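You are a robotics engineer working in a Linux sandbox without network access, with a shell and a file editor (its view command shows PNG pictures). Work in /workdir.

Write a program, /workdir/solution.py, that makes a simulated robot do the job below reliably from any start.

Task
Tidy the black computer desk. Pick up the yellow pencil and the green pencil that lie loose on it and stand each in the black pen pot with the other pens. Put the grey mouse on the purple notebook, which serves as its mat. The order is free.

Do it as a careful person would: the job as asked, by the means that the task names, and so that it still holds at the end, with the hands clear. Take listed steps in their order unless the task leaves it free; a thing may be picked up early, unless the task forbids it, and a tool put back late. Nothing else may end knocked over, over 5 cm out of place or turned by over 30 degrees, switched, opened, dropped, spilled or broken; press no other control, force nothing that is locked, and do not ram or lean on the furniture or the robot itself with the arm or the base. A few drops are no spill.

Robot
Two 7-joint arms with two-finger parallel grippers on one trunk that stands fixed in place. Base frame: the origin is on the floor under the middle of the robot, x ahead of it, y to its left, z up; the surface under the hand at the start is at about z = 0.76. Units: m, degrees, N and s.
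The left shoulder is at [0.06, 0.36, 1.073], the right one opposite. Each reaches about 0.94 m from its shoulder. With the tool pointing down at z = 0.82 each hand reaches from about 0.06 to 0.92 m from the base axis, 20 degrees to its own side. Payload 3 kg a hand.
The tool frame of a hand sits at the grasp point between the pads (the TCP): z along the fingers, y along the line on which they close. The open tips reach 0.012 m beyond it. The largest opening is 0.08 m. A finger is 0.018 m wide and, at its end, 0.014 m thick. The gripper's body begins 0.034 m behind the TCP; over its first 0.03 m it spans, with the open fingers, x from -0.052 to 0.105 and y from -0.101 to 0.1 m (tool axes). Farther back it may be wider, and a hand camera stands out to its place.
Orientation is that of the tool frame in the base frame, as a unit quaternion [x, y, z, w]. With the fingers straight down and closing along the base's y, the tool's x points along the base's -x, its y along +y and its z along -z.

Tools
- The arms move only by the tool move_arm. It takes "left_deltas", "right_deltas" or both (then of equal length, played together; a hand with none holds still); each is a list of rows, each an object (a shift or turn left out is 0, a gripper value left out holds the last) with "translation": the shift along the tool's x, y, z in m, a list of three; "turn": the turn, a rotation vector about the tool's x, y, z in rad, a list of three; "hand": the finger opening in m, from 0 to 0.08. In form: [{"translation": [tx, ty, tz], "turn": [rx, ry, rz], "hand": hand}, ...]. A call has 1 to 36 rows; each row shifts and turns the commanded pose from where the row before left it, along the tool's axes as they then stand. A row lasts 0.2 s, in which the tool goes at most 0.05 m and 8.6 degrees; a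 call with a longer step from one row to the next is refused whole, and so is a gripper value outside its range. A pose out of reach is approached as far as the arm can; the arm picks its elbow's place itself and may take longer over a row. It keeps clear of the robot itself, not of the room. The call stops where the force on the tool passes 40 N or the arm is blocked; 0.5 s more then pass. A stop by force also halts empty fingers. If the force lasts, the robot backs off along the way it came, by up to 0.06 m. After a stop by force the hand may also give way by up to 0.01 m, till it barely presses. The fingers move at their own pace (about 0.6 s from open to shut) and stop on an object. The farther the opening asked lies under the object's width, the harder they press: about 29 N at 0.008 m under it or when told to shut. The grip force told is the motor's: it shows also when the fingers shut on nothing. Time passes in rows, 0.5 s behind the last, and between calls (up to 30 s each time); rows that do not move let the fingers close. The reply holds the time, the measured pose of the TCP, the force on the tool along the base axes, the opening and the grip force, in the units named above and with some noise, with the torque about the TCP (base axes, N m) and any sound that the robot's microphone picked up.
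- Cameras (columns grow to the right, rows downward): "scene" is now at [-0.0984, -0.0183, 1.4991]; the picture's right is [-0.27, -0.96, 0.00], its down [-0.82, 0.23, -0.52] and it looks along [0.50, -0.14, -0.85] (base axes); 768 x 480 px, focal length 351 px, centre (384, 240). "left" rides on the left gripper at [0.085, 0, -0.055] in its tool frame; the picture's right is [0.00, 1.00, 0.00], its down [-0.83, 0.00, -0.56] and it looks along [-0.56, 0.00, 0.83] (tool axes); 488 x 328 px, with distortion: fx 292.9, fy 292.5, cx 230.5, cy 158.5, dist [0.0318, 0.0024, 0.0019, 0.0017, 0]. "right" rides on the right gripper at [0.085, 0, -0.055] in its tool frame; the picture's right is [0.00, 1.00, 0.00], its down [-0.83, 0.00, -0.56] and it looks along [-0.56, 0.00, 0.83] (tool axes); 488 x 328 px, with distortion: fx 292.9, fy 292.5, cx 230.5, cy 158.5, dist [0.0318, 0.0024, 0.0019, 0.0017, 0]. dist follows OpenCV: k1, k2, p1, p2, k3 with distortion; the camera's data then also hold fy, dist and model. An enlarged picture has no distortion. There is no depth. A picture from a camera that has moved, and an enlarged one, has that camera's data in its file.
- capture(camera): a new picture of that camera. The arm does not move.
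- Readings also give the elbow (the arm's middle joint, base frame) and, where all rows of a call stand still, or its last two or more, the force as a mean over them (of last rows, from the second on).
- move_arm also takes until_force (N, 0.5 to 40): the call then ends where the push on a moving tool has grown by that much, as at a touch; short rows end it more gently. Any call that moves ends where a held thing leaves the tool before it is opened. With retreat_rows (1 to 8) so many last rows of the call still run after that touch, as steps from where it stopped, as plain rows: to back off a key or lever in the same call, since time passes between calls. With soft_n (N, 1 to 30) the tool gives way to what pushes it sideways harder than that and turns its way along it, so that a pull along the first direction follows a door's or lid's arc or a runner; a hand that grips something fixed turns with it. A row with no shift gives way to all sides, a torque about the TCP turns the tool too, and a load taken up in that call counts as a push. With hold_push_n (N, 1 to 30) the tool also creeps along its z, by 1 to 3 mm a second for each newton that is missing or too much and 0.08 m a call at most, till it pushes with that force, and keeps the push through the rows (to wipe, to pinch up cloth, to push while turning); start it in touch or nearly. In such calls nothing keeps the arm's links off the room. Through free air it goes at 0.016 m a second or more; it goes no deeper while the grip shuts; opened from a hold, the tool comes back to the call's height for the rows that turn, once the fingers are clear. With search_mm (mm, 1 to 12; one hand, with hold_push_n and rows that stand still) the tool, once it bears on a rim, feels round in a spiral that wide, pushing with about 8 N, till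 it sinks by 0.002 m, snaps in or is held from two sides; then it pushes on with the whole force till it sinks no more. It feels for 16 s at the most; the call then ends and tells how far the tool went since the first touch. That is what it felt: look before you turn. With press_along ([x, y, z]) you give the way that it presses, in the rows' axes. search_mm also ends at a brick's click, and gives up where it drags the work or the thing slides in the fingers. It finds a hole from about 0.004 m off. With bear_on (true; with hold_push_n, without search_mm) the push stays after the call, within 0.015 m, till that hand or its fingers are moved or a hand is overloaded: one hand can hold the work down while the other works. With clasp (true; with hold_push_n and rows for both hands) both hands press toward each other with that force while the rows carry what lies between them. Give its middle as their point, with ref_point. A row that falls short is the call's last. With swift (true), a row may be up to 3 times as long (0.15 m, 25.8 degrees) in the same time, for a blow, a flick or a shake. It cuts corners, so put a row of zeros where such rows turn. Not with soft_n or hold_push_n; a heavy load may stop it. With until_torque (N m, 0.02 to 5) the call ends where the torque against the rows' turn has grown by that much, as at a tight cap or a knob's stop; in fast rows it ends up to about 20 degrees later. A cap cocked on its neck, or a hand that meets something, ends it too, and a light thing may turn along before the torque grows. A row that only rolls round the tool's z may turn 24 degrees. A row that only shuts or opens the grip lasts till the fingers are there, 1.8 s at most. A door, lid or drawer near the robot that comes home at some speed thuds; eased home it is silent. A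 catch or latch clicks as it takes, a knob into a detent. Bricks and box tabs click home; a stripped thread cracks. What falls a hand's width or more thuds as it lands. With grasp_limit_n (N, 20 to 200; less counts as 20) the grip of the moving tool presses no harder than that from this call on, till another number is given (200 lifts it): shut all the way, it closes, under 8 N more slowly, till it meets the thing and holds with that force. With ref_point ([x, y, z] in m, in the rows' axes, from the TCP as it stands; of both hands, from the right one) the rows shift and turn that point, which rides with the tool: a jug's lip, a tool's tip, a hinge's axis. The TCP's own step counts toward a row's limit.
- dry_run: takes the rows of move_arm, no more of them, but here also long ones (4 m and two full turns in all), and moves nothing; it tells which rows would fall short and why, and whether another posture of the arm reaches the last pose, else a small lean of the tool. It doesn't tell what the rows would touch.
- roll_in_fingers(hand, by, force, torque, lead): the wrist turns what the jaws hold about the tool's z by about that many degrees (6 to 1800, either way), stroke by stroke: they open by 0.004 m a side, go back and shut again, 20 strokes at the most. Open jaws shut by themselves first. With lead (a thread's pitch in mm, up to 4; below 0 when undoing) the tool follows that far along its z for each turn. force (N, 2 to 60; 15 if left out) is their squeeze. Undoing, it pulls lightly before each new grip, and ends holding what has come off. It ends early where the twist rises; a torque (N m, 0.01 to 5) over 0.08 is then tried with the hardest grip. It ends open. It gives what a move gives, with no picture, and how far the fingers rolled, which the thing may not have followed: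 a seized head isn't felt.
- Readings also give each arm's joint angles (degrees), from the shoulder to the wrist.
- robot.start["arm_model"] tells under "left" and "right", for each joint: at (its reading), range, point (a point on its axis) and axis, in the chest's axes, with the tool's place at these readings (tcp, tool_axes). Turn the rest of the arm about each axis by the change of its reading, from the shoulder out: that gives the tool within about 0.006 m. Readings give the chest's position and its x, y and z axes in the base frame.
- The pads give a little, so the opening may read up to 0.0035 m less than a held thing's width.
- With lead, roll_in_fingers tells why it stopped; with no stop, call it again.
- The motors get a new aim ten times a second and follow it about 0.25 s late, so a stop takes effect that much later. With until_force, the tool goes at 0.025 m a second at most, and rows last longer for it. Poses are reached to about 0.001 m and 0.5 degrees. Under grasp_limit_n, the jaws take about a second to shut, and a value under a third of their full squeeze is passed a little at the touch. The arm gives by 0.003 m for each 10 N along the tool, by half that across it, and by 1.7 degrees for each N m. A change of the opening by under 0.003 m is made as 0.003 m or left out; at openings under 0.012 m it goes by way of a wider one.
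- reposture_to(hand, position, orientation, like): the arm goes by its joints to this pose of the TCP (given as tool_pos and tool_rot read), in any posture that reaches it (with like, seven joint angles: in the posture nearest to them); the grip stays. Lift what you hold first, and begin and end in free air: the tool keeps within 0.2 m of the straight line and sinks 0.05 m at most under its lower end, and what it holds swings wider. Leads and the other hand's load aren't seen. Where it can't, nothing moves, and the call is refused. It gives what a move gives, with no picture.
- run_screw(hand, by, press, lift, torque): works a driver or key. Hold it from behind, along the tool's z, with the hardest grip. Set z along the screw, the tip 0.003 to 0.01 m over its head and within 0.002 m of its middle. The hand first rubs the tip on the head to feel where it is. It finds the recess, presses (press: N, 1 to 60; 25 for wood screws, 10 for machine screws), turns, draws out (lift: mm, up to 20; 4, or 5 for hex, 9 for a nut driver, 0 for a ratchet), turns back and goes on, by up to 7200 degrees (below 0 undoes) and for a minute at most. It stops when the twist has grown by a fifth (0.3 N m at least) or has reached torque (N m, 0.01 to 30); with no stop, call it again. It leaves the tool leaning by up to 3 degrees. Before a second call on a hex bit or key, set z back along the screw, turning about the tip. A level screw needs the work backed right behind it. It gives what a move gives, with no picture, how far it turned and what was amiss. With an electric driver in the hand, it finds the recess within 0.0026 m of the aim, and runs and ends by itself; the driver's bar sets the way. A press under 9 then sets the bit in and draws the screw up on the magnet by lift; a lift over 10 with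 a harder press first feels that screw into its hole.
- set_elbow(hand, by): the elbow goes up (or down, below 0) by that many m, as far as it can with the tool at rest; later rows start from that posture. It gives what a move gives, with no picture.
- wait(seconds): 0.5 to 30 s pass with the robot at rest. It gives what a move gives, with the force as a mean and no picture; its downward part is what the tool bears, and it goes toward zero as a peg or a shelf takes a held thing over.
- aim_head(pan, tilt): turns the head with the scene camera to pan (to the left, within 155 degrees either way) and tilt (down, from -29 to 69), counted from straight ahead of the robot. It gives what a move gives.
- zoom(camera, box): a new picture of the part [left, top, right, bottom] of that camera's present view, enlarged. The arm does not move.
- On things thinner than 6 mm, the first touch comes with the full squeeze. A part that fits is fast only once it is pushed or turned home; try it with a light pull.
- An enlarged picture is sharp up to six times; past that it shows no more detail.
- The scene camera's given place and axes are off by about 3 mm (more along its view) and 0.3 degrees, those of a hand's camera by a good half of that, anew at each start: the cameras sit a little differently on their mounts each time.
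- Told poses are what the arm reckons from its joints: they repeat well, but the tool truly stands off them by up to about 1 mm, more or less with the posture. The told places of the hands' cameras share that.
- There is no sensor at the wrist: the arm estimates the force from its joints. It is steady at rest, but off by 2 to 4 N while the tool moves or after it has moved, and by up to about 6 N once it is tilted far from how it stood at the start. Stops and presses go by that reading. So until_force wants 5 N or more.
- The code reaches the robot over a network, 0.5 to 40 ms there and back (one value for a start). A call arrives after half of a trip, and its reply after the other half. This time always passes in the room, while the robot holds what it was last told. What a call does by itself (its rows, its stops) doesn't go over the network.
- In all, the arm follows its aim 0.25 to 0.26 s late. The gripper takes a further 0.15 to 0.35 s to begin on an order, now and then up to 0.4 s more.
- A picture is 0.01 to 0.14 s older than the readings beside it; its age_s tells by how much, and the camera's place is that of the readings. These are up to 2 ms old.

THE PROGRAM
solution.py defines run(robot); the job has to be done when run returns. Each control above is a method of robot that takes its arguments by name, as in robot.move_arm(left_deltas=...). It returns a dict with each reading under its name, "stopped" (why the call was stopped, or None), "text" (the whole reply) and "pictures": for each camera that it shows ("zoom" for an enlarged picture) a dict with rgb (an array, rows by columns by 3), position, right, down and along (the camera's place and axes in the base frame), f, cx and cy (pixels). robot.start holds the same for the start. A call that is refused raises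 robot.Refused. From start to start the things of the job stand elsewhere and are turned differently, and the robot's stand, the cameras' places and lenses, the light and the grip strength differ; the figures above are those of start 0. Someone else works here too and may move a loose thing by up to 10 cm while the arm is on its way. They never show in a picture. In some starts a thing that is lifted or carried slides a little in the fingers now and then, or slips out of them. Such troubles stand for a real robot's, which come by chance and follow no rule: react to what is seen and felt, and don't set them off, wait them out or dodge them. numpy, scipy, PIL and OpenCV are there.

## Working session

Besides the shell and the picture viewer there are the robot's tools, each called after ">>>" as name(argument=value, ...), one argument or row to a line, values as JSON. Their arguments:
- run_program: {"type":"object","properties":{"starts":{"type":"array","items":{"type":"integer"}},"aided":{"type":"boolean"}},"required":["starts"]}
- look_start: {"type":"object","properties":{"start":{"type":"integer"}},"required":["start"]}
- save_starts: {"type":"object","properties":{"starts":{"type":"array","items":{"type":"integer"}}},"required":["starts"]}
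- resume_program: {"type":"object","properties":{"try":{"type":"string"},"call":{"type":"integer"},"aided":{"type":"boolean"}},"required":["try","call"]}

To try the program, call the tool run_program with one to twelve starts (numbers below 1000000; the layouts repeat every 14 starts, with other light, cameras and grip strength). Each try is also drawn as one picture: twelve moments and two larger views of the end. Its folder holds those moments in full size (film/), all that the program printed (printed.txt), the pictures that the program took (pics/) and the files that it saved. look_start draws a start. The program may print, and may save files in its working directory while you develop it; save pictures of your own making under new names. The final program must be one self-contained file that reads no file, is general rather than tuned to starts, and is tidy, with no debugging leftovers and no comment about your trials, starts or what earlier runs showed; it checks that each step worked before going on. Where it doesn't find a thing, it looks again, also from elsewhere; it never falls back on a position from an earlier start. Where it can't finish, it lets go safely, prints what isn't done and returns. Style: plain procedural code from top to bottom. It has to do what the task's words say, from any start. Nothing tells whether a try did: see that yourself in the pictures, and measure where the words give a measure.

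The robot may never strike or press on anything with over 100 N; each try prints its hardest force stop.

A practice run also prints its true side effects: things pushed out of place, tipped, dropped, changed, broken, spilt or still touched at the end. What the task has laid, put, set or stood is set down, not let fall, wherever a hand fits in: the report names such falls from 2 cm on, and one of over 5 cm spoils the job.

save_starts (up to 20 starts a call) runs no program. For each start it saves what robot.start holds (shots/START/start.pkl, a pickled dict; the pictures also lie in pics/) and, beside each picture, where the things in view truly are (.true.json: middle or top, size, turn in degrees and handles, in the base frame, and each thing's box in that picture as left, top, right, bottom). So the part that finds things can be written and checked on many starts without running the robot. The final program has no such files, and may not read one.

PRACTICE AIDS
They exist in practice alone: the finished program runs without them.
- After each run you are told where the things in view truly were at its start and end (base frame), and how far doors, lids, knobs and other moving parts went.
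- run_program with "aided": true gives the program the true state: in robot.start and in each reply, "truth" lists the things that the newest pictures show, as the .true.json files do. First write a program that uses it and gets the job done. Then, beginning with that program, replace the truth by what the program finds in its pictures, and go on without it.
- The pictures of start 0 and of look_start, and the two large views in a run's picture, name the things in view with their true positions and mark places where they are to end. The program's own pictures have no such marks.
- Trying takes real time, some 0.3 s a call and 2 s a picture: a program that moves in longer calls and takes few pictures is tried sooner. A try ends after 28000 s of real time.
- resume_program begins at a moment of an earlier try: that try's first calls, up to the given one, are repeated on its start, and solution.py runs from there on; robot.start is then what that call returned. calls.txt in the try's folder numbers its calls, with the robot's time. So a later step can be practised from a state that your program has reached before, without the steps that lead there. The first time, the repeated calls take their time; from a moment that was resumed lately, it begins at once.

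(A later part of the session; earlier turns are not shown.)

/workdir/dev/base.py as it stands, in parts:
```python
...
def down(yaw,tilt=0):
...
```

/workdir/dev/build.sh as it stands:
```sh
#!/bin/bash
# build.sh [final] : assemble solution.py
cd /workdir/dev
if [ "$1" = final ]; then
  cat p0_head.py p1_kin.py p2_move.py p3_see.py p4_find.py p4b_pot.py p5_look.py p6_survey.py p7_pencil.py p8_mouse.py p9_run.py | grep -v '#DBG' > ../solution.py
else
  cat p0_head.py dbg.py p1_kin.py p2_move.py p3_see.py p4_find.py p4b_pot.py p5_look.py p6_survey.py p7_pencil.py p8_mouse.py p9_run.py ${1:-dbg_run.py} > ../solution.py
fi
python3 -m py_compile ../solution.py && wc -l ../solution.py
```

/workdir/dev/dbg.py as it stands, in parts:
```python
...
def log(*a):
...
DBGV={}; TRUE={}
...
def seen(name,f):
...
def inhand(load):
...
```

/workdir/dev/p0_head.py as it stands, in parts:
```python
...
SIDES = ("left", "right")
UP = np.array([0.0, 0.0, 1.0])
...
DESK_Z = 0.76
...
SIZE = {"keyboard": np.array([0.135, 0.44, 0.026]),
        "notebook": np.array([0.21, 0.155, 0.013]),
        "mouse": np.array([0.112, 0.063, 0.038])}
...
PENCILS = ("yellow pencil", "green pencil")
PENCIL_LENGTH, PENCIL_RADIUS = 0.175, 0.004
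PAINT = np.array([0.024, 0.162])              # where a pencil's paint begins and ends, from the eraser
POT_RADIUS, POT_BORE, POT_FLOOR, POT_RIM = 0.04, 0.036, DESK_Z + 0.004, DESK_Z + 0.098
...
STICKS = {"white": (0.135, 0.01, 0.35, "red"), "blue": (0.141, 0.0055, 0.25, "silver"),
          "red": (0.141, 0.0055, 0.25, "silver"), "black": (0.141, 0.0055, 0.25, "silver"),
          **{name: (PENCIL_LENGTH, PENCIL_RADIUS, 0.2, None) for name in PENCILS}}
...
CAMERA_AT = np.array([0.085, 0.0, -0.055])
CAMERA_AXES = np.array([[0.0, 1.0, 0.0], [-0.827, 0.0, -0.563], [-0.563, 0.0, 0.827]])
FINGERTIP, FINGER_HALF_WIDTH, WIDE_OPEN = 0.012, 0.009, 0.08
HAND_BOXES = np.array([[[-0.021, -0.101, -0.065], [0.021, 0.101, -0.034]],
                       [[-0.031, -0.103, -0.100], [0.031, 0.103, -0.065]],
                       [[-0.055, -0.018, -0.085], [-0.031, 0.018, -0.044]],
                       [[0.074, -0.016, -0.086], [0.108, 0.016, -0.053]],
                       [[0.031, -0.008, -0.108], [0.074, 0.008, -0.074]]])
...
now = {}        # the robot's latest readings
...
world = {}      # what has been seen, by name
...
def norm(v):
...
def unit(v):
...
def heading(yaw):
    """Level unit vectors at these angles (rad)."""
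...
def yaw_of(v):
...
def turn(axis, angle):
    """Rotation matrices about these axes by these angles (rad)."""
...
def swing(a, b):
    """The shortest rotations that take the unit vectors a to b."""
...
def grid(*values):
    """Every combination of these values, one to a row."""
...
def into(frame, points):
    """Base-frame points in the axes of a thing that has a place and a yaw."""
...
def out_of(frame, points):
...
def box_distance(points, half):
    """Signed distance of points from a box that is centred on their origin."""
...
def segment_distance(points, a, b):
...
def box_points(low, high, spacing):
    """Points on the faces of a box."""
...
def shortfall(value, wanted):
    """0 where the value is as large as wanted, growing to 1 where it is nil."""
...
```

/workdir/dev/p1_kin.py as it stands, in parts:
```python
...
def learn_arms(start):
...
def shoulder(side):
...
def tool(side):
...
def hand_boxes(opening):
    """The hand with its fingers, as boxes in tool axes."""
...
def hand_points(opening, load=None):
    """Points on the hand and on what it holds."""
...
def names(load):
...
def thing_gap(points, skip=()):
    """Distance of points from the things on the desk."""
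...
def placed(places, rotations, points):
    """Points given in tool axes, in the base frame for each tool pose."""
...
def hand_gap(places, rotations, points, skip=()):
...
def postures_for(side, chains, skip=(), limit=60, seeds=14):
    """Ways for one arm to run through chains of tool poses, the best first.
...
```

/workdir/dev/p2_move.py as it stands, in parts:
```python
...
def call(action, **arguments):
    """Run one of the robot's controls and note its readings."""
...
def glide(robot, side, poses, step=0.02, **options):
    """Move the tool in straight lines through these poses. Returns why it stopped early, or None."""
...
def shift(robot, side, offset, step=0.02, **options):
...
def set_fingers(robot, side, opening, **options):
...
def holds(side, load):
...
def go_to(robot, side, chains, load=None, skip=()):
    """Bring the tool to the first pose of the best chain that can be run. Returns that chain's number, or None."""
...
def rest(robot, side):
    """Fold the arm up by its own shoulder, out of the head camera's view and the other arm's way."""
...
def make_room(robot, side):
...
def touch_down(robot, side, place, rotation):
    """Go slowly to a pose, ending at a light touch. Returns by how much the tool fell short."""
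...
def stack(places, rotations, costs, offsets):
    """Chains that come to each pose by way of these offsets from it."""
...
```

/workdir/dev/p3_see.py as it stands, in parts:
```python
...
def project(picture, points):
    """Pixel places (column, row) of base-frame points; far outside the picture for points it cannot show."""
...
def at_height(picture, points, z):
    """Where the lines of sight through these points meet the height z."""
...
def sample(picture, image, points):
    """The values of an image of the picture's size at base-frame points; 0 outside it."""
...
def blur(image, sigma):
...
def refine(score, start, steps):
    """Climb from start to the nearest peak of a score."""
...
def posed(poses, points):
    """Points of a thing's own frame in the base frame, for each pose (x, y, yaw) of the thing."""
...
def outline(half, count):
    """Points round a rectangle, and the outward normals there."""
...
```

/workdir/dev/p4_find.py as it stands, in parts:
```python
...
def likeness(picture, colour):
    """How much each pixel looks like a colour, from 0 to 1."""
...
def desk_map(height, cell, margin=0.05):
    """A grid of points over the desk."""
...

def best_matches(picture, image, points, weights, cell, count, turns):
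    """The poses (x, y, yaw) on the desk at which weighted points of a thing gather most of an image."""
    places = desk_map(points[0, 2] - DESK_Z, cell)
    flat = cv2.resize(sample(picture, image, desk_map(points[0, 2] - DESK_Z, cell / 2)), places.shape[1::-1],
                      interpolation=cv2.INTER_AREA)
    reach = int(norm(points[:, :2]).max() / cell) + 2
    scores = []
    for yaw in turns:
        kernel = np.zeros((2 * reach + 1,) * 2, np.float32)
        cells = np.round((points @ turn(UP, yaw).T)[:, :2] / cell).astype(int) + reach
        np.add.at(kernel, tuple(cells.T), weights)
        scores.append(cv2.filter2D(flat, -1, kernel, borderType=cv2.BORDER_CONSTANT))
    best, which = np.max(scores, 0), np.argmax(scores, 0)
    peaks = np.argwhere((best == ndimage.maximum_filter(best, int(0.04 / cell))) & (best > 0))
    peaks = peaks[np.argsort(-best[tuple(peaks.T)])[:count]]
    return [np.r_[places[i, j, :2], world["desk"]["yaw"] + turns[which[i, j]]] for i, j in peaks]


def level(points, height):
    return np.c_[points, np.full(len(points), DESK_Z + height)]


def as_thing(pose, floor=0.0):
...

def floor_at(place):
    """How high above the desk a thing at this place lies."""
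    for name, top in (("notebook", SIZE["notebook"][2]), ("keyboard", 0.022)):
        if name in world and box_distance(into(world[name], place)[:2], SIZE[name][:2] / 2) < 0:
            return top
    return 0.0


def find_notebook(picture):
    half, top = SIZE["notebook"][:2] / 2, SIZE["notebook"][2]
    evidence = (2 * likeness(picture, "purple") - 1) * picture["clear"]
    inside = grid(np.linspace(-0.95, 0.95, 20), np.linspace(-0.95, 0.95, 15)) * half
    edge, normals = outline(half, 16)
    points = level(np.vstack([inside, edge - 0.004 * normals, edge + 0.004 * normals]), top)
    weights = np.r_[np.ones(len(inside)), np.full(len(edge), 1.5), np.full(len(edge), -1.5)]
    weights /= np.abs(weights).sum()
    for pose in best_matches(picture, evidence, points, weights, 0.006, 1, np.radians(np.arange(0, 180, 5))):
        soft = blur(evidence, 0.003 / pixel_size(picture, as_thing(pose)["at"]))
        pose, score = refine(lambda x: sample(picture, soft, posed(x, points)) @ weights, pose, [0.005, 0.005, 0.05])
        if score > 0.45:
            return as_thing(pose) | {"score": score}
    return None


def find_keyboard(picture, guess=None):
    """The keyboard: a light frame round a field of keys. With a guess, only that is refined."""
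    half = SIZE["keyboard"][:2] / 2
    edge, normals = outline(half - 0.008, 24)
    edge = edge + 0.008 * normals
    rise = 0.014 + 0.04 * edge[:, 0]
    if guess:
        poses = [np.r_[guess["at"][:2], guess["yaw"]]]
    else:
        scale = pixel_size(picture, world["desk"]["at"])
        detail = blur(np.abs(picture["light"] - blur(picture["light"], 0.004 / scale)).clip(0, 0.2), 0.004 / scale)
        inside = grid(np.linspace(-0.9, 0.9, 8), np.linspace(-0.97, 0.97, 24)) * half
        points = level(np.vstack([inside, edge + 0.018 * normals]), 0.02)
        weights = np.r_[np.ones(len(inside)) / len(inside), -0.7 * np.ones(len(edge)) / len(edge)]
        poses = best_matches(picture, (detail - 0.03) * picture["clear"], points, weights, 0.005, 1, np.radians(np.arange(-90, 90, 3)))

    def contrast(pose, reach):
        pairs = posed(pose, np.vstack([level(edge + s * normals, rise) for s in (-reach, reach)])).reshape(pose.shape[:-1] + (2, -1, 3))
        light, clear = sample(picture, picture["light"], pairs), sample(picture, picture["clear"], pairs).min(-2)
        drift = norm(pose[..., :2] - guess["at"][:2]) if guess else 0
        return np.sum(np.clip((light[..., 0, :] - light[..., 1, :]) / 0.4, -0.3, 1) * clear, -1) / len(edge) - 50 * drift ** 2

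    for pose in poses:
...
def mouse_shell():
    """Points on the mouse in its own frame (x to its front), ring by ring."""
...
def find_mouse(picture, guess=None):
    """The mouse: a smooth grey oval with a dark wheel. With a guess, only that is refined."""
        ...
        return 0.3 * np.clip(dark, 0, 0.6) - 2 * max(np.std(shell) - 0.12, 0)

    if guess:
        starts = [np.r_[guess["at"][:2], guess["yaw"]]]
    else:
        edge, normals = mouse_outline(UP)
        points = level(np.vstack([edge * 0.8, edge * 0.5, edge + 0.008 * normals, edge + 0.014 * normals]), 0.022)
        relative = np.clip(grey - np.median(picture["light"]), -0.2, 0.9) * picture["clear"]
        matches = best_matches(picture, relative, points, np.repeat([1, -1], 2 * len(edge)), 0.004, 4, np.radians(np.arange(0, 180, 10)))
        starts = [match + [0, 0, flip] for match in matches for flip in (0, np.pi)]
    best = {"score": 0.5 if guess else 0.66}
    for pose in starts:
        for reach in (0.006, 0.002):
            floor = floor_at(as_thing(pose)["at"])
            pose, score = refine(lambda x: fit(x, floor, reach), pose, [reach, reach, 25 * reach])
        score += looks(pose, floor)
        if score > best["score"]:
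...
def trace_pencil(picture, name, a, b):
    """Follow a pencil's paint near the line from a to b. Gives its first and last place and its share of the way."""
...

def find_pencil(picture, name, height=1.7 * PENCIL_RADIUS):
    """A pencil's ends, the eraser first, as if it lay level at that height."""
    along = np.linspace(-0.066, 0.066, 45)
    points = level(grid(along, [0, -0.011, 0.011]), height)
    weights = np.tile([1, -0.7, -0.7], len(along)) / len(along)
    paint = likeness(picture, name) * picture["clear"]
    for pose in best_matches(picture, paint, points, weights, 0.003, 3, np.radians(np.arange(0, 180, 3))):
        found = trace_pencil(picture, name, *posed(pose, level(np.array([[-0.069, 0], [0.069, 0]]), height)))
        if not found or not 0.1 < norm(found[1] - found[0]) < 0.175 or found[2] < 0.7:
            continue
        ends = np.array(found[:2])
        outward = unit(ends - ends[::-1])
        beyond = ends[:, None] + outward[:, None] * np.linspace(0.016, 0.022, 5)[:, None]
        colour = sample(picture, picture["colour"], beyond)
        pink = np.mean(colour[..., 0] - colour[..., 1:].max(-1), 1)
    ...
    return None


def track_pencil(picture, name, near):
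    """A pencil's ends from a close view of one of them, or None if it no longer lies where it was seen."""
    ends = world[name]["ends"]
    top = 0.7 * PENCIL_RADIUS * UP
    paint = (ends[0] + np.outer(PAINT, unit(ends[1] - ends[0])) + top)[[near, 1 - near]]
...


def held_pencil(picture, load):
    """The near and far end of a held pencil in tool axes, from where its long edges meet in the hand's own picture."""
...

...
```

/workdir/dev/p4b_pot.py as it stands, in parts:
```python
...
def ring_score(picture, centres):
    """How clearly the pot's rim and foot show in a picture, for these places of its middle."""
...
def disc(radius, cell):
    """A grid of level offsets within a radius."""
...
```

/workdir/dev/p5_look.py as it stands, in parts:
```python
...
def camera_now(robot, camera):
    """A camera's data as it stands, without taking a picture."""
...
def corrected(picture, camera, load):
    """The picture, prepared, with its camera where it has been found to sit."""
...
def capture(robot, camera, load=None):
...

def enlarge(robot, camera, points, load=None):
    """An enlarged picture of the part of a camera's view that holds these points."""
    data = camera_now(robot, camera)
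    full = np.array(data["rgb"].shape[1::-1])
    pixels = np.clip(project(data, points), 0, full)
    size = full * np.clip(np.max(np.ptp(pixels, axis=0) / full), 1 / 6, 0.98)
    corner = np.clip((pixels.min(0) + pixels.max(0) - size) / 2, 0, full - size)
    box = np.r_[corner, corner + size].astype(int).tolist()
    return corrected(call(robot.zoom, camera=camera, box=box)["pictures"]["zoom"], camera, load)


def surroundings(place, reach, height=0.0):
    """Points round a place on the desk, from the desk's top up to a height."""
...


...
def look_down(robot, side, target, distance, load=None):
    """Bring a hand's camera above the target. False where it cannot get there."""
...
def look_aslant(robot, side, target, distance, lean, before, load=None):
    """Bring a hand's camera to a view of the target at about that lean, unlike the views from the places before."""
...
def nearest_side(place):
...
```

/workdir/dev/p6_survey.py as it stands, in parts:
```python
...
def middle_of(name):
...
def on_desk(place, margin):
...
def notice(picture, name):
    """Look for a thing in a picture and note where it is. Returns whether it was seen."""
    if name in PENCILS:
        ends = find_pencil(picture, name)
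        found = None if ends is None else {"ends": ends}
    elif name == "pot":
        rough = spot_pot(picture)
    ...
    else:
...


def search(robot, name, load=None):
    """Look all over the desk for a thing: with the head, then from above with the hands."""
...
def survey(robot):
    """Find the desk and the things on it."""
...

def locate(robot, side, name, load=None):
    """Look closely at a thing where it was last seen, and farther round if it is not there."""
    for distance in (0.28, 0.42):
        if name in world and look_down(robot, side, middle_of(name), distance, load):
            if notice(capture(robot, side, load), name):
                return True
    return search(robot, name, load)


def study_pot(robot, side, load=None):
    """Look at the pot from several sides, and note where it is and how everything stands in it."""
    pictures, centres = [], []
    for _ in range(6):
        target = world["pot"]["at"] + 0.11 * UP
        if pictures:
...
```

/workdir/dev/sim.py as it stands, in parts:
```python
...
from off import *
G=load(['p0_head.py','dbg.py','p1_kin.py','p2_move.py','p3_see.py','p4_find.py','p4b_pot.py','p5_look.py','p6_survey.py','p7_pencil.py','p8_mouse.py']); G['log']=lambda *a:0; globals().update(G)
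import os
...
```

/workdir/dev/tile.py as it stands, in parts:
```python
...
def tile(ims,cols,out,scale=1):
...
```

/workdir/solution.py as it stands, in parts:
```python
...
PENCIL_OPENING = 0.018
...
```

```bash
cd /workdir; python3 - <<'E'
s=open('/workdir/dev/p4_find.py').read()
a=s.index('def held_pencil')
s=s[:a]+'''def held_pencil(pictures, load):
    """The near and far end of a held pencil in tool axes, or None.

    The hand's own pictures show its long edges as a fan of lines; where these meet is the way that it points.
    """
    place, rotation = tool(load["side"])
    eye, axes = pictures[0]["position"], CAMERA_AXES @ rotation.T
    rows, columns, middle = np.linspace(-0.33, 0.33, 110)[:, None], np.linspace(-0.11, 0.11, 265), -0.17
    paints = [likeness(picture, load["name"]) for picture in pictures]
    edges = [norm(cv2.Sobel(blur(np.sqrt(picture["colour"]), 1), cv2.CV_32F, 1, 0, ksize=1)) * cv2.dilate(blur(paint, 2), np.ones((1, 11)))
             for picture, paint in zip(pictures, paints)]

    def gather(images, points):
        return np.max([sample(picture, image, points) for picture, image in zip(pictures, images)], 0)

    def sharpness(x):
        fan = np.stack(np.broadcast_arrays(columns * (1 - x[0] * rows) + x[1] * rows, rows + middle, 1.0), -1)
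        strip = gather(edges, eye + 0.1 * fan @ axes)
        return np.sum(np.mean(strip / (strip.mean(1, keepdims=True) + 0.01), 0) ** 2)

    tries = grid(np.arange(-1.6, 0.9, 0.08), [-0.012, 0, 0.012])
    (taper, slope), _ = refine(sharpness, max(tries, key=sharpness), [0.04, 0.005])
    along = -unit(np.array([slope, 1 + taper * middle, taper]) @ CAMERA_AXES)
    steps = np.arange(-0.025, 0.08, 0.0005)
    facing = unit(np.cross(along, np.cross(CAMERA_AT - load["grip"], along)))
    line = load["grip"] + 0.003 * facing + steps[:, None] * along
    on = np.median(gather(paints, placed(place, rotation, line[:, None] + grid([0], [-0.0015, 0, 0.0015], [0]))), 1) > 0.4
    on = ndimage.binary_closing(ndimage.binary_opening(on, np.ones(4)), np.ones(16))
    if on.sum() < 50:
        return None
    bare = (PAINT[0], PENCIL_LENGTH - PAINT[1])[load["near"]]
    return load["grip"] + np.outer(steps[on][0] - bare + np.array([0, PENCIL_LENGTH]), along)


'''
a=s.index('def best_matches'); b=s.index('def level(')
s=s[:a]+'''def best_matches(views, points, weights, cell, count, turns):
    """The poses (x, y, yaw) on the desk at which weighted points of a thing gather most from (picture, image) pairs."""
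    places, fine = desk_map(points[0, 2] - DESK_Z, cell), desk_map(points[0, 2] - DESK_Z, cell / 2)
    flat = cv2.resize(sum(sample(*view, fine) for view in views), places.shape[1::-1], interpolation=cv2.INTER_AREA)
    reach = int(norm(points[:, :2]).max() / cell) + 2
    scores = []
    for yaw in turns:
        kernel = np.zeros((2 * reach + 1,) * 2, np.float32)
        cells = np.round((points @ turn(UP, yaw).T)[:, :2] / cell).astype(int) + reach
        np.add.at(kernel, tuple(cells.T), weights)
        scores.append(cv2.filter2D(flat, -1, kernel, borderType=cv2.BORDER_CONSTANT))
    best, which = np.max(scores, 0), np.argmax(scores, 0)
    peaks = np.argwhere((best == ndimage.maximum_filter(best, int(0.04 / cell))) & (best > 0))
    peaks = peaks[np.argsort(-best[tuple(peaks.T)])[:count]]
    return [np.r_[places[i, j, :2], world["desk"]["yaw"] + turns[which[i, j]]] for i, j in peaks]


'''+s[b:]
a=s.index('def find_notebook'); b=s.index('def find_keyboard')
s=s[:a]+'''def find_notebook(*pictures, guess=None):
    """The notebook: a purple oblong. A guess is kept to unless the pictures speak against it."""
    half, top = SIZE["notebook"][:2] / 2, SIZE["notebook"][2]
    views = [(picture, blur((2 * likeness(picture, "purple") - 1) * picture["clear"], 1.5)) for picture in pictures]
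    inside = grid(np.linspace(-0.95, 0.95, 20), np.linspace(-0.95, 0.95, 15)) * half
    edge, normals = outline(half, 16)
    points = level(np.vstack([inside, edge - 0.003 * normals, edge + 0.003 * normals]), top)
    weights = np.r_[np.ones(len(inside)), np.full(len(edge), 1.5), np.full(len(edge), -1.5)]
    weights /= np.abs(weights).sum()

    def fit(pose):
        return np.clip(sum(sample(*view, posed(pose, points)) for view in views), -1, 1) @ weights

    for pose in best_matches(views, points, weights, 0.006, 1, np.radians(np.arange(0, 180, 5))):
        pose, score = refine(fit, pose, [0.005, 0.005, 0.05])
        log("notebook fit", round(score, 2), guess and round(fit(pose_of(guess)), 2))  #DBG
        if guess and fit(pose_of(guess)) > max(0.6 * score, 0.1):
            return guess
        if score > (0.25 if guess else 0.45):
            return as_thing(pose) | {"score": score}
    return None


'''+s[b:]
s=s.replace('''def floor_at(''','''def pose_of(thing):
    return np.r_[thing["at"][:2], thing["yaw"]]


def floor_at(''')
s=s.replace('''[np.r_[guess["at"][:2], guess["yaw"]]]''','[pose_of(guess)]')
s=s.replace('best_matches(picture, (detail - 0.03) * picture["clear"], ','best_matches([(picture, (detail - 0.03) * picture["clear"])], ')
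s=s.replace('best_matches(picture, relative, ','best_matches([(picture, relative)], ')
s=s.replace('best_matches(picture, paint, ','best_matches([(picture, paint)], ')
a=s.index('def find_pencil'); b=s.index('def track_pencil')
s=s[:a]+'''def find_paint(picture, name):
    """Where a pencil's paint begins and ends, the eraser's side first, as if it lay on the desk."""
    along = np.linspace(-0.066, 0.066, 45)
    points = level(grid(along, [0, -0.011, 0.011]), PENCIL_TOP)
    weights = np.tile([1, -0.7, -0.7], len(along)) / len(along)
    paint = likeness(picture, name) * picture["clear"]
    for pose in best_matches([(picture, paint)], points, weights, 0.003, 3, np.radians(np.arange(0, 180, 3))):
        found = trace_pencil(picture, name, *posed(pose, level(np.array([[-0.069, 0], [0.069, 0]]), PENCIL_TOP)))
        if not found or not 0.11 < norm(found[1] - found[0]) < 0.175 or found[2] < 0.7:
            continue
        ends = np.array(found[:2])
        beyond = ends[:, None] + (ends - ends[::-1])[:, None] * np.linspace(0.115, 0.16, 5)[:, None]
        colour = sample(picture, picture["colour"], beyond)
        pink = np.mean(colour[..., 0] - colour[..., 1:].max(-1), 1)
        return ends if pink[0] > pink[1] else ends[::-1]
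    return None


def as_pencil(paint):
    """A pencil from the ends of its paint."""
    middle = paint.mean(0) - (PENCIL_TOP - PENCIL_RADIUS) * UP
    return {"ends": middle + np.outer([0, PENCIL_LENGTH] - PAINT.mean(), unit(paint[1] - paint[0])), "paint": paint}


'''+s[b:]
s=s.replace("top = 0.7 * PENCIL_RADIUS * UP","top = (PENCIL_TOP - PENCIL_RADIUS) * UP")
open('/workdir/dev/p4_find.py','w').write(s)

s=open('/workdir/dev/p0_head.py').read()
s=s.replace("PENCIL_LENGTH, PENCIL_RADIUS = 0.175, 0.004","PENCIL_LENGTH, PENCIL_RADIUS, PENCIL_TOP = 0.175, 0.004, 0.0065")
s=s.replace("FINGERTIP, FINGER_HALF_WIDTH, WIDE_OPEN = 0.012, 0.009, 0.08","FINGERTIP, FINGER_HALF_WIDTH = 0.012, 0.009\nWIDE_OPEN, PENCIL_OPENING = 0.08, 0.018")
open('/workdir/dev/p0_head.py','w').write(s)

s=open('/workdir/dev/p6_survey.py').read()
s=s.replace('''        ends = find_pencil(picture, name)
        found = None if ends is None else {"ends": ends}
''','''        paint = find_paint(picture, name)
        found = None if paint is None else as_pencil(paint)
''')
a=s.index('def locate('); b=s.index('def study_pot')
s=s[:a]+'''def locate(robot, side, name, load=None):
    """Look closely at a thing where it was last seen, and farther round if it is not there. Returns the picture, or None."""
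    for distance in (0.28, 0.42, 0.28, None, 0.28):
        if distance is None:
            if not search(robot, name, load) or not make_room(robot, side):
                break
        elif look_down(robot, side, middle_of(name), distance, load):
            before, picture = middle_of(name), capture(robot, side, load)
            if notice(picture, name) and distance < 0.3 and norm(middle_of(name) - before) < 0.08:
                return picture
    return None


'''+s[b:]
s+='''def pot_has_moved(robot, load):
    """Whether the head's camera shows the pot somewhere else than where it was studied."""
    centre = world["pot"]["at"]
    picture = enlarge(robot, "scene", surroundings(centre, 0.12, 0.1), load)
    centres = centre + disc(0.11, 0.0025)
    scores = ring_score(picture, centres)
    there = scores[norm(centres - centre) < 0.015].max()
    log("pot check", round(there, 2), round(scores.max(), 2), (1000 * (centres[scores.argmax()] - centre)).round(), "clear", sample(picture, picture["clear"], centre + POT_RADIUS * heading(np.arange(12) * np.pi / 6) + 0.098 * UP).mean().round(2))  #DBG
    return scores.max() > max(there + 0.2, 0.75)


'''
open('/workdir/dev/p6_survey.py','w').write(s)

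s=open('/workdir/dev/p5_look.py').read()
a=s.index('def enlarge'); b=s.index('def surroundings')
s=s[:a]+'''def enlarge(robot, camera, points, load=None):
    """An enlarged picture of the part of a camera's view that holds these points."""
    data = camera_now(robot, camera)
    full = np.array(data["rgb"].shape[1::-1])
    pixels = np.clip(project(data, points), 0, full)
    size = full * np.clip(np.max(np.ptp(pixels, axis=0) / full), 1 / 6, 0.98)
    corner = np.clip((pixels.min(0) + pixels.max(0) - size) / 2, 0, full - size)
    box = np.r_[corner, corner + size].astype(int).tolist()
    return corrected(call(robot.zoom, camera=camera, box=box)["pictures"]["zoom"], camera, load)


'''+s[b:]
open('/workdir/dev/p5_look.py','w').write(s)
E
cat > dev/p6b_carry.py <<'E'
# ---------------------------------------------------------------- taking up and setting down

def take_up(robot, side, load, opening):
    """Shut the fingers and lift a little. Returns whether the load came along; if not, the hand is open and clear."""
    set_fingers(robot, side, 0)
    log("shut", now[side + "_width"], now[side + "_grip_force"])  #DBG
    if abs(now[side + "_width"] - load["width"]) < 0.003 + 0.1 * load["width"]:
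        shift(robot, side, 0.02 * UP, 0.005)
        if holds(side, load):
            return True
    log("missed", load["name"], now[side + "_width"])  #DBG
    set_fingers(robot, side, opening)
    shift(robot, side, 0.07 * UP)
    return False


def note_left(load):
    """Note a load as lying right under the hand, where it has been set down or lost."""
    place, rotation = tool(load["side"])
    foot, yaw = place + rotation @ load["foot"], yaw_of(rotation @ load["axes"][:, 0])
    thing = as_thing(np.r_[foot[:2], yaw], floor_at(foot))
    if load["name"] in PENCILS:
        thing = {"ends": thing["at"] + PENCIL_RADIUS * UP + np.outer([-0.5, 0.5], PENCIL_LENGTH * heading(yaw))}
    world[load["name"]] = thing


def placings(load, feet, yaws, costs, skip=()):
    """Chains that set a load down level, with its middle over these places."""
    rotations = turn(UP, yaws) @ load["axes"].T
    places = feet - rotations @ load["foot"]
    gap = hand_gap(places, rotations, hand_points(load["width"] + 0.017, load), names(load) + skip)
    return stack(places, rotations, np.where(gap > 0.01, costs + 4 * shortfall(gap, 0.035), np.inf), [0.03 * UP])


def on_free_desk(load, side):
    """Placings on the bare desk, where that arm can take the load up again."""
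    feet = desk_map(0, 0.025, -0.06).reshape(-1, 3)
    feet = feet[thing_gap(feet, names(load)) > 0.045]
    reach = norm((feet - shoulder(side))[:, :2])
    costs = 30 * np.maximum(reach - 0.62, 0) + 20 * np.maximum(0.35 - reach, 0) + 2 * norm(feet - tool(load["side"])[0])
    yaws = np.arange(12) * np.pi / 6
    feet, costs, yaws = np.repeat(feet, len(yaws), 0), np.repeat(costs, len(yaws)), np.tile(yaws, len(feet))
    points = placed(feet, turn(UP, yaws), (load["points"] - load["foot"]) @ load["axes"])
    return placings(load, feet, yaws, np.where(on_desk(points, -0.03).all(1), costs, np.inf))


def set_down(robot, load):
    """Lower a load from just above its place till it stands, let go and lift the hand off."""
    side = load["side"]
    place, rotation = tool(side)
    foot = place + rotation @ load["foot"]
    place = place - (foot[2] - DESK_Z - floor_at(foot)) * UP
    glide(robot, side, [(place + 0.018 * UP, rotation)], 0.005, until_force=9)
    touch_down(robot, side, place - 0.003 * UP, rotation)
    note_left(load)
    set_fingers(robot, side, min(load["width"] + 0.017, WIDE_OPEN))
    shift(robot, side, 0.07 * UP)


def lay_aside(robot, load, side):
    """Set a load down on the bare desk, in reach of that arm."""
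    there = go_to(robot, load["side"], on_free_desk(load, side), load, names(load)) is not None
    if not holds(load["side"], load):
        note_left(load)
    elif there or on_desk(tool(load["side"])[0], -0.03):
        set_down(robot, load)


E
cat > dev/p7_pencil.py <<'E'
# ---------------------------------------------------------------- the pencils

def locate_pencil(robot, side, name):
    """Look closely at a pencil; from two sides if it may lie on something."""
    picture = locate(robot, side, name)
    if not picture:
        return False
    first = world[name]
    length = norm(first["paint"][1] - first["paint"][0])
    gap = thing_gap(np.linspace(*first["ends"], 20), (name,)).min()
    log("lies", round(length, 4), round(gap, 4))  #DBG
    if gap > 0.002 and abs(length - np.ptp(PAINT)) < 0.005:
        return True
    if look_aslant(robot, side, middle_of(name), 0.28, 0.55, [picture["position"]]):
        other = capture(robot, side)
        paint = find_paint(other, name)
        if paint is not None and norm(paint.mean(0) - middle_of(name)) < 0.04:
            paint = min(paint, paint[::-1], key=lambda ends: norm(ends - first["paint"]).sum())
            heights = DESK_Z + PENCIL_TOP + np.arange(0, 0.1, 0.001)[:, None, None]
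            here, there = at_height(picture, first["paint"], heights), at_height(other, paint, heights)
            steps = np.argmin(norm(here - there), 0)
            world[name] = as_pencil(here[np.where(steps > 4, steps, 0), [0, 1]])
            seen(name, world[name]); log("raised", steps)  #DBG
    return True


def pencil_grasps(name):
    """Chains for grasps near either end of a pencil, the fingers reaching down to what it lies on; and which end."""
    ends = world[name]["ends"]
    choice = grid([0, 1], [0, 0.01, 0.025, 0.06], np.radians([10, 0, 20, 35]))
    near, tilt = choice[:, 0].astype(int), choice[:, 2:]
    along = unit(ends[1 - near] - ends[near])
    across = unit(np.cross(along, UP))
    above = np.cross(across, along)
    fingers = np.sin(tilt) * along - np.cos(tilt) * above
    rotations = np.stack([np.cross(across, fingers), across, fingers], -1)
    corner = ends[near] + (np.where(near, 0.012, 0.007) + choice[:, 1])[:, None] * along - PENCIL_RADIUS * above
    places = corner - rotations @ np.array([-FINGER_HALF_WIDTH, 0, FINGERTIP])
    raised = corner[:, 2:] > DESK_Z + 0.005
    points = [box_points(low, high, 0.009) for low, high in hand_boxes(PENCIL_OPENING)[len(HAND_BOXES):]]
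    gap = hand_gap(places + 0.014 * raised * UP, rotations, np.vstack(points + [hand_points(PENCIL_OPENING)]), (name,))
    costs = near + 80 * choice[:, 1] + 8 * np.abs(tilt[:, 0] - np.radians(10)) + 5 * shortfall(gap, 0.008) + 2 * raised[:, 0]
    costs += 3 * ~on_desk(corner, -0.01)
    return stack(places, rotations, np.where(gap > 0, costs, np.inf), [0.1 * UP, 0.025 * UP]), near


def pencil_load(side, name, near, ends):
    """A held pencil, by the end that is gripped and by its near and far end in tool axes."""
    along = unit(ends[1] - ends[0])
    above = unit(np.cross([0, 1, 0], along))
    return {"name": name, "side": side, "width": 0.007, "near": near, "ends": ends, "points": np.linspace(*ends, 12),
            "grip": ends[0] - along * ends[0, 0] / along[0], "foot": ends.mean(0) - PENCIL_RADIUS * above,
            "axes": np.stack([along, np.cross(above, along), above], 1)}


def grasped(side, name, near, place, rotation):
    """The load that a hand has once it shuts on a pencil at this pose."""
    return pencil_load(side, name, near, (world[name]["ends"][[near, 1 - near]] - place) @ rotation * [1, 0, 1])


def pick_pencil(robot, side, name):
    """Pick a pencil up by one end. Returns the load, or None."""
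    set_fingers(robot, side, PENCIL_OPENING)
    for _ in range(3):
        if not locate_pencil(robot, side, name):
            return None
        chains, near = pencil_grasps(name)
        grasp = go_to(robot, side, chains, skip=(name,))
        if grasp is None:
            return None
        glide(robot, side, [(chains[0][grasp, 1], chains[1][grasp, 1])], 0.015)
        picture = capture(robot, side)
        ends = track_pencil(picture, name, near[grasp])
        seen(name, None if ends is None else {"ends": ends})  #DBG
        if ends is not None:
            world[name] = {"ends": ends}
            if "keyboard" in world:
                world["keyboard"] = find_keyboard(picture, world["keyboard"]) or world["keyboard"]
            places, rotations, costs = pencil_grasps(name)[0]
            log("grasp", grasp, costs[grasp].round(2), costs.min().round(2))  #DBG
            if np.isfinite(costs[grasp]):
                break
        shift(robot, side, 0.08 * UP)
    else:
        return None
    place, rotation = places[grasp, -1], rotations[grasp, -1]
    glide(robot, side, [(place + 0.017 * UP, rotation)], 0.005)
    if touch_down(robot, side, place - 0.001 * UP, rotation) > 0.006:
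        shift(robot, side, 0.08 * UP)
        return None
    load = grasped(side, name, near[grasp], *tool(side))
    return load if take_up(robot, side, load, PENCIL_OPENING) else None


def check_hold(robot, load):
    """See how the pencil sits in the fingers, and correct the load if it has slid. Returns whether it had."""
    data = camera_now(robot, load["side"])
    pictures = [enlarge(robot, load["side"], data["position"] + data["along"] + np.outer(rows, data["down"]))
                for rows in ((-0.52, -0.12), (-0.13, 0.27), (0.2, 0.55))]
    ends = held_pencil(pictures, load)
    inhand(load); log("held", None if ends is None else ((ends - load["ends"]) * 1000).round().tolist())  #DBG
    if ends is None or norm(ends[1] - load["ends"][1]) < 0.007:
        return False
    load.update(pencil_load(load["side"], load["name"], load["near"], ends))
    return True


def free_lines(avoid):
    """Lines along which a pencil goes into the pot clear of the pens, to rest on the rim: feet, ways up and costs."""
    centre = world["pot"]["at"] * [1, 1, 0]
    feet, outward = disc(POT_BORE - 0.012, 0.003), heading(np.arange(48) * np.pi / 24)
    feet, outward = np.repeat(feet, len(outward), 0), np.tile(outward, (len(feet), 1))
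    run = (POT_BORE - PENCIL_RADIUS) * outward - feet
    leaning, skew = np.sum(run * outward, 1), norm(np.cross(run, outward))
    steady = (leaning > 0.012) & (leaning < 0.045) & (skew < 0.5 * leaning)
    feet, outward, run, leaning, skew = (part[steady] for part in (feet, outward, run, leaning, skew))
    feet = centre + feet + POT_FLOOR * UP
    resting, going = (unit(run - back * outward + (POT_RIM - POT_FLOOR) * UP) for back in (0, 0.008))
    reach = np.linspace(0, 0.19, 28)[:, None]
    points = np.concatenate([feet[:, None] + reach * direction[:, None] for direction in (going, resting)], 1)
    gaps = [segment_distance(points, *ends).min(1) - STICKS[colour][1] for colour, ends in world["pot"].get("sticks", {}).items()]
    gaps += [norm(points - point).min(1) for point in avoid]
    gap = np.min(gaps + [np.full(len(feet), 0.03)], 0) - PENCIL_RADIUS
    costs = 8 * shortfall(gap, 0.014) + 25 * np.abs(leaning - 0.02) + skew / leaning
    marks, left, best = np.c_[feet, 0.03 * outward], costs.copy(), []
    for _ in range(40):
        best.append(np.argmin(left))
        left[norm(marks - marks[best[-1]]) < 0.007] = np.inf
    DBGV["line"] = np.repeat(gap[best], 24)  #DBG
    return feet[best], going[best], costs[best]


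def insertions(load, avoid=()):
    """Chains that lower a held pencil into the pot."""
    rolls = np.arange(24) * np.pi / 12
    feet, ups, costs = (np.repeat(part, len(rolls), 0) for part in free_lines(avoid))
    near, far = load["ends"]
    rotations = turn(ups, np.resize(rolls, len(ups))) @ swing(unit(near - far), ups)
    places = feet - rotations @ far
    sticks = world["pot"].get("sticks", {})
    rim = world["pot"]["at"] * [1, 1, 0] + POT_RIM * UP + (POT_RADIUS - 0.003) * heading(np.arange(24) * np.pi / 12)
    around = np.vstack([rim] + [np.linspace(ends.mean(0), ends[1], 9) for ends in sticks.values()])
    radii = np.r_[np.full(len(rim), 0.003), np.repeat([STICKS[colour][1] for colour in sticks], 9)]
    local = (around - places[:, None]) @ rotations
    close = np.min([(box_distance(local - (low + high) / 2, (high - low) / 2) - radii).min(1)
                    for low, high in hand_boxes(PENCIL_OPENING)], 0)
    points = hand_points(PENCIL_OPENING)
    gap = np.min([hand_gap(places + rise * ups, rotations, points, ("pot", load["name"])) for rise in (0, 0.1, 0.19)], 0)
    costs = costs + 5 * shortfall(close, 0.012) + 3 * shortfall(gap, 0.03)
    DBGV.update(close=close, gap=gap)  #DBG
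    return stack(places, rotations, np.where((close > -0.002) & (gap > 0.008), costs, np.inf), [0.19 * ups, 0.1 * ups])


def stand_pencil(robot, load):
    """Lower a held pencil into the pot and let go of it there. Returns whether it got that far."""
    side, blocked = load["side"], []
    check_hold(robot, load)
    for _ in range(6):
        chains = insertions(load, blocked)
        way = go_to(robot, side, chains, load, names(load))
        if way is None:
            return False
        (over, _, seat), rotation = chains[0][way], chains[1][way, 0]
        up = unit(over - seat)
        log("insert", {k: round(float(v[way]), 4) for k, v in DBGV.items()}, "lean", np.degrees(np.arccos(up[2])).round(1), "cost", chains[2][way].round(2), chains[2].min().round(2))  #DBG
        if check_hold(robot, load):
            continue
        if not pot_has_moved(robot, load):
            stopped = glide(robot, side, [(seat + 0.018 * up, rotation)], 0.005, until_force=8)
            log("lowered", stopped, now[side + "_force"])  #DBG
            if holds(side, load):
                touch_down(robot, side, tool(side)[0] - 0.021 * up, rotation)
            short = (tool(side)[0] - seat) @ up
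            inhand(load)  #DBG
            if not holds(side, load) or short < 0.025 and not pot_has_moved(robot, load):
                set_fingers(robot, side, PENCIL_OPENING)
                shift(robot, side, 0.07 * up, 0.01)
                return True
            blocked.append(tool(side)[0] + rotation @ load["ends"][1])
            glide(robot, side, [(over, rotation)], 0.01)
        if not holds(side, load) or not study_pot(robot, side, load):
            break
    return False


def pencil_arm(name):
    """The arm that can best take a pencil from where it lies to the pot, or else one that can at least take it up."""
    ranked = []
    chains, near = pencil_grasps(name)
    for side in SIDES:
        for cost, grasp, _ in postures_for(side, chains, (name,))[:1]:
            load = grasped(side, name, near[grasp], chains[0][grasp, -1], chains[1][grasp, -1])
            onward = postures_for(side, insertions(load), (name,))
            ranked.append((cost + (onward[0][0] if onward else 100) - (side == world["pot"].get("side")), side))
    log("arms", name, ranked)  #DBG
    return min(ranked)[1] if ranked else nearest_side(middle_of(name))[0]


def tidy_pencil(robot, name):
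    """One try at standing a pencil in the pot."""
    if not all(thing in world or search(robot, thing) for thing in ("pot", name)):
        return
    for side in SIDES:
        rest(robot, side)
    side = pencil_arm(name)
    if world["pot"].get("side") != side and not study_pot(robot, side) or in_pot(name):
        return
    load = pick_pencil(robot, side, name)
    if not load:
        return
    if not stand_pencil(robot, load) and holds(side, load):
        lay_aside(robot, load, SIDES[side == "left"])
        return
    note_left(load)
    study_pot(robot, side)


def in_pot(name):
    return name in world.get("pot", {}).get("sticks", {})


E
cat > dev/p8_mouse.py <<'E'
# ---------------------------------------------------------------- the mouse

def mouse_grasps():
    """Chains for grasps from above across the mouse's waist."""
    mouse = world["mouse"]
    choice = grid([0, np.pi], np.radians([0, -10, 10, -20, 20, -30, 30]))
    rotations = turn(UP, mouse["yaw"] + choice[:, 0]) @ turn([0, 1, 0], choice[:, 1]) @ np.diag([-1.0, 1.0, -1.0])
    places = out_of(mouse, np.array([-0.012, 0, 0.017])) + 0.01 * np.abs(choice[:, 1:]) * UP
    gap = hand_gap(places, rotations, hand_points(WIDE_OPEN), ("mouse",))
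    costs = 4 * np.abs(choice[:, 1]) + 5 * shortfall(gap, 0.015)
    back = -rotations[..., 2]
    return stack(places, rotations, np.where(gap > -0.002, costs, np.inf), [0.06 * back + 0.05 * UP, 0.06 * back])


def mouse_load(side, place, rotation):
    """The load that a hand has once it shuts on the mouse at this pose."""
    mouse = world["mouse"]
    return {"name": "mouse", "side": side, "width": SIZE["mouse"][1], "up": rotation[2],
            "points": (out_of(mouse, mouse_shell()[::2]) - place) @ rotation,
            "foot": (mouse["at"] - place) @ rotation, "axes": rotation.T @ turn(UP, mouse["yaw"])}


def pick_mouse(robot, side):
    """Pick the mouse up. Returns the load, or None."""
    set_fingers(robot, side, WIDE_OPEN)
    for _ in range(3):
        if not locate(robot, side, "mouse"):
            return None
        chains = mouse_grasps()
        grasp = go_to(robot, side, chains, skip=("mouse",))
        if grasp is None:
            return None
        glide(robot, side, [(chains[0][grasp, 1], chains[1][grasp, 1])], 0.015)
        mouse = find_mouse(capture(robot, side), world["mouse"])
        seen("mouse", mouse)  #DBG
        if mouse and norm(mouse["at"] - world["mouse"]["at"]) < 0.015:
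            world["mouse"] = mouse
            places, rotations, costs = mouse_grasps()
            if np.isfinite(costs[grasp]):
                break
        shift(robot, side, 0.05 * UP)
    else:
        return None
    place, rotation = places[grasp, -1], rotations[grasp, -1]
    glide(robot, side, [(places[grasp, 1], rotation)], 0.005)
    stopped = glide(robot, side, [(place, rotation)], 0.005, until_force=8)
    log("down", stopped)  #DBG
    if norm(tool(side)[0] - place) > 0.008:
        shift(robot, side, 0.08 * UP)
        return None
    load = mouse_load(side, *tool(side))
    return load if take_up(robot, side, load, WIDE_OPEN) else None


def margins(poses):
    """How far the mouse lies inside the notebook's edges, at these poses in the notebook's frame."""
    return -box_distance(posed(poses, mouse_shell())[..., :2], SIZE["notebook"][:2] / 2).max(-1)


def on_notebook(load):
    """Placings that leave the mouse wholly on the notebook, best in its middle."""
    notebook = world["notebook"]
    poses = grid(np.arange(-0.06, 0.061, 0.015), np.arange(-0.04, 0.041, 0.01), np.arange(24) * np.pi / 12)
    poses = poses[margins(poses) > 0.008]
    feet = out_of(notebook, np.c_[poses[:, :2], np.full(len(poses), SIZE["notebook"][2])])
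    costs = 30 * norm(poses[:, :2]) + 3 * shortfall(margins(poses), 0.04)
    return placings(load, feet, notebook["yaw"] + poses[:, 2], costs, ("notebook",))


def put_on_notebook(robot, load):
    """Carry the mouse over the notebook, see that this is still there, and set the mouse down. Returns whether it did."""
    side = load["side"]
    for _ in range(3):
        if go_to(robot, side, on_notebook(load), load, ("mouse", "notebook")) is None:
            break
        before = world["notebook"]
        pictures = capture(robot, side, load), enlarge(robot, "scene", surroundings(before["at"], 0.24), load)
        found = find_notebook(*pictures, guess=before)
        inhand(load); seen("notebook", found)  #DBG
        if found is before:
            set_down(robot, load)
            return True
        if found:
            world["notebook"] = found
        elif not locate(robot, side, "notebook", load):
            break
    return False


def mouse_arms():
    """The arm that is to take the mouse up, and the one that is to put it on the notebook."""
    chains = mouse_grasps()
    takers = {side: ways[0][1] for side in SIDES for ways in [postures_for(side, chains, ("mouse",))] if ways}
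    for side, grasp in takers.items():
        load = mouse_load(side, chains[0][grasp, -1], chains[1][grasp, -1])
        if postures_for(side, on_notebook(load), ("mouse", "notebook")):
            return side, side
    return next(iter(takers), nearest_side(world["mouse"]["at"])[0]), nearest_side(world["notebook"]["at"])[0]


def tidy_mouse(robot):
    """One try at putting the mouse on the notebook, or within reach of the arm that can."""
    if not all(thing in world or search(robot, thing) for thing in ("mouse", "notebook")):
        return
    for side in SIDES:
        rest(robot, side)
    side, putter = mouse_arms()
    log("arms mouse", side, putter)  #DBG
    if side == putter and not locate(robot, side, "notebook"):
        return
    load = pick_mouse(robot, side)
    if not load:
        return
    if side == putter and put_on_notebook(robot, load):
        picture = locate(robot, side, "mouse")
        if picture and notice(picture, "notebook"):
            world["mouse"] = (find_mouse(picture, world["mouse"]) or world["mouse"]) | {"checked": True}
    elif holds(side, load):
        lay_aside(robot, load, SIDES[side == "left"])
    else:
        note_left(load)


def on_mat():
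    """Whether the mouse has been seen lying wholly on the notebook."""
    if not world.get("mouse", {}).get("checked"):
        return False
    mouse, notebook = world["mouse"], world["notebook"]
    return margins(np.r_[into(notebook, mouse["at"])[:2], mouse["yaw"] - notebook["yaw"]]) > 0.002


E
cat > dev/p9_run.py <<'E'
# ---------------------------------------------------------------- the job

def run(robot):
    now.update({key: value for key, value in robot.start.items() if key != "pictures"})
    learn_arms(robot.start)
    if not survey(robot):
        print("Nothing is done: the desk was not found.")
        return
    for name in PENCILS:
        for _ in range(4):
            if not in_pot(name):
                log("=== try", name)  #DBG
                tidy_pencil(robot, name)
    for _ in range(6):
        if not on_mat():
            log("=== try mouse")  #DBG
            tidy_mouse(robot)
    for side in SIDES:
        rest(robot, side)
    left = [f"the {name} is not in the pot" for name in PENCILS if not in_pot(name)]
    left += [] if on_mat() else ["the mouse is not on the notebook"]
    print("Not done: " + "; ".join(left) + "." if left else "All done.")
E
sed -i 's/p6_survey.py /p6_survey.py p6b_carry.py /' dev/build.sh; sed -i "s/'p6_survey.py',/'p6_survey.py','p6b_carry.py',/" dev/sim.py
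cat > dev/lg.sh <<'E'
#!/bin/bash
grep -v '\] pic\|\] path\|\] ring\|seen white\|seen blue\|seen red\|seen black\|\] desk\|\] mount\|pencil .* 0\.0[0-9]* err' $1/log.txt | cut -c1-${2:-170}
E
chmod +x dev/lg.sh; dev/build.sh
```

```text
1747 ../solution.py
```

>>> run_program(
  starts=[1,2,6],
  aided=true,
)

```text
start 1: the program ran to its end; ended at 233 s after 189 calls; force stops 0; side effects: pot of pens pencil2 was dragged, not carried; picture: runs/013_start1/film.png
truly, at the start (base frame, m): pencil middle [0.325, -0.084, 0.764], turned -90.0 degrees; pen pot middle [0.56, -0.094, 0.809], turned 180.0 degrees; pencil middle [0.365, 0.263, 0.764], turned 177.0 degrees; computer mouse middle [0.555, -0.41, 0.779], turned 115.0 degrees; notebook middle [0.699, 0.194, 0.766], turned -68.0 degrees; pen middle [0.573, -0.119, 0.835], turned 116.0 degrees; pen middle [0.532, -0.093, 0.835], turned 2.0 degrees; pen middle [0.545, -0.07, 0.835], turned -60.0 degrees; marker pen middle [0.577, -0.096, 0.831], turned -73.0 degrees; keyboard middle [0.43, -0.034, 0.773], turned -90.0 degrees
truly, at the end (base frame, m): pencil middle [0.35, -0.154, 0.764], turned -89.0 degrees; pen pot middle [0.56, -0.094, 0.809], turned 180.0 degrees; pencil middle [0.544, -0.121, 0.849], turned 47.0 degrees; computer mouse middle [0.645, 0.173, 0.792], turned 21.0 degrees; notebook middle [0.699, 0.194, 0.766], turned -68.0 degrees
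Not done: the yellow pencil is not in the pot.

start 2: the program ran to its end; ended at 342 s after 287 calls; force stops 0; side effects: none; picture: runs/013_start2/film.png
truly, at the start (base frame, m): pencil middle [0.275, -0.127, 0.764], turned -90.0 degrees; pen pot middle [0.529, -0.043, 0.809], turned -17.0 degrees; pencil middle [0.35, 0.273, 0.764], turned 67.0 degrees; computer mouse middle [0.367, -0.388, 0.779], turned -12.0 degrees; notebook middle [0.618, 0.228, 0.766], turned -130.0 degrees; pen middle [0.537, -0.071, 0.835], turned 103.0 degrees; pen middle [0.556, -0.052, 0.835], turned 165.0 degrees; marker pen middle [0.514, -0.036, 0.831], turned 90.0 degrees; pen middle [0.523, -0.016, 0.835], turned -81.0 degrees; keyboard middle [0.38, -0.077, 0.773], turned -90.0 degrees
truly, at the end (base frame, m): pencil middle [0.518, -0.056, 0.835], turned 33.0 degrees; pen pot middle [0.529, -0.043, 0.809], turned -17.0 degrees; pencil middle [0.625, 0.083, 0.764], turned -152.0 degrees; computer mouse middle [0.615, 0.226, 0.792], turned 50.0 degrees; notebook middle [0.618, 0.228, 0.766], turned -130.0 degrees
Not done: the green pencil is not in the pot.

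start 6: the program ran to its end; ended at 675 s after 581 calls; force stops 0; side effects: mouse tipped; mouse was dropped, not set down; computer mouse was let fall 10 cm into its place; picture: runs/013_start6/film.png
truly, at the start (base frame, m): pencil middle [0.325, -0.132, 0.764], turned -90.0 degrees; pen pot middle [0.559, -0.228, 0.809], turned 76.0 degrees; pencil middle [0.509, 0.214, 0.764], turned -137.0 degrees; computer mouse middle [0.561, -0.432, 0.779], turned -150.0 degrees; notebook middle [0.756, 0.2, 0.766], turned -46.0 degrees; pen middle [0.532, -0.235, 0.835], turned 12.0 degrees; pen middle [0.586, -0.219, 0.835], turned -164.0 degrees; marker pen middle [0.553, -0.244, 0.831], turned -177.0 degrees; pen middle [0.567, -0.201, 0.835], turned -102.0 degrees
truly, at the end (base frame, m): pencil middle [0.538, -0.205, 0.849], turned 121.0 degrees; pen pot middle [0.559, -0.228, 0.809], turned 76.0 degrees; pencil middle [0.534, -0.213, 0.847], turned -57.0 degrees; computer mouse middle [0.596, -0.422, 0.778], turned -98.0 degrees; notebook middle [0.756, 0.2, 0.766], turned -46.0 degrees
Not done: the green pencil is not in the pot; the mouse is not on the notebook.
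```

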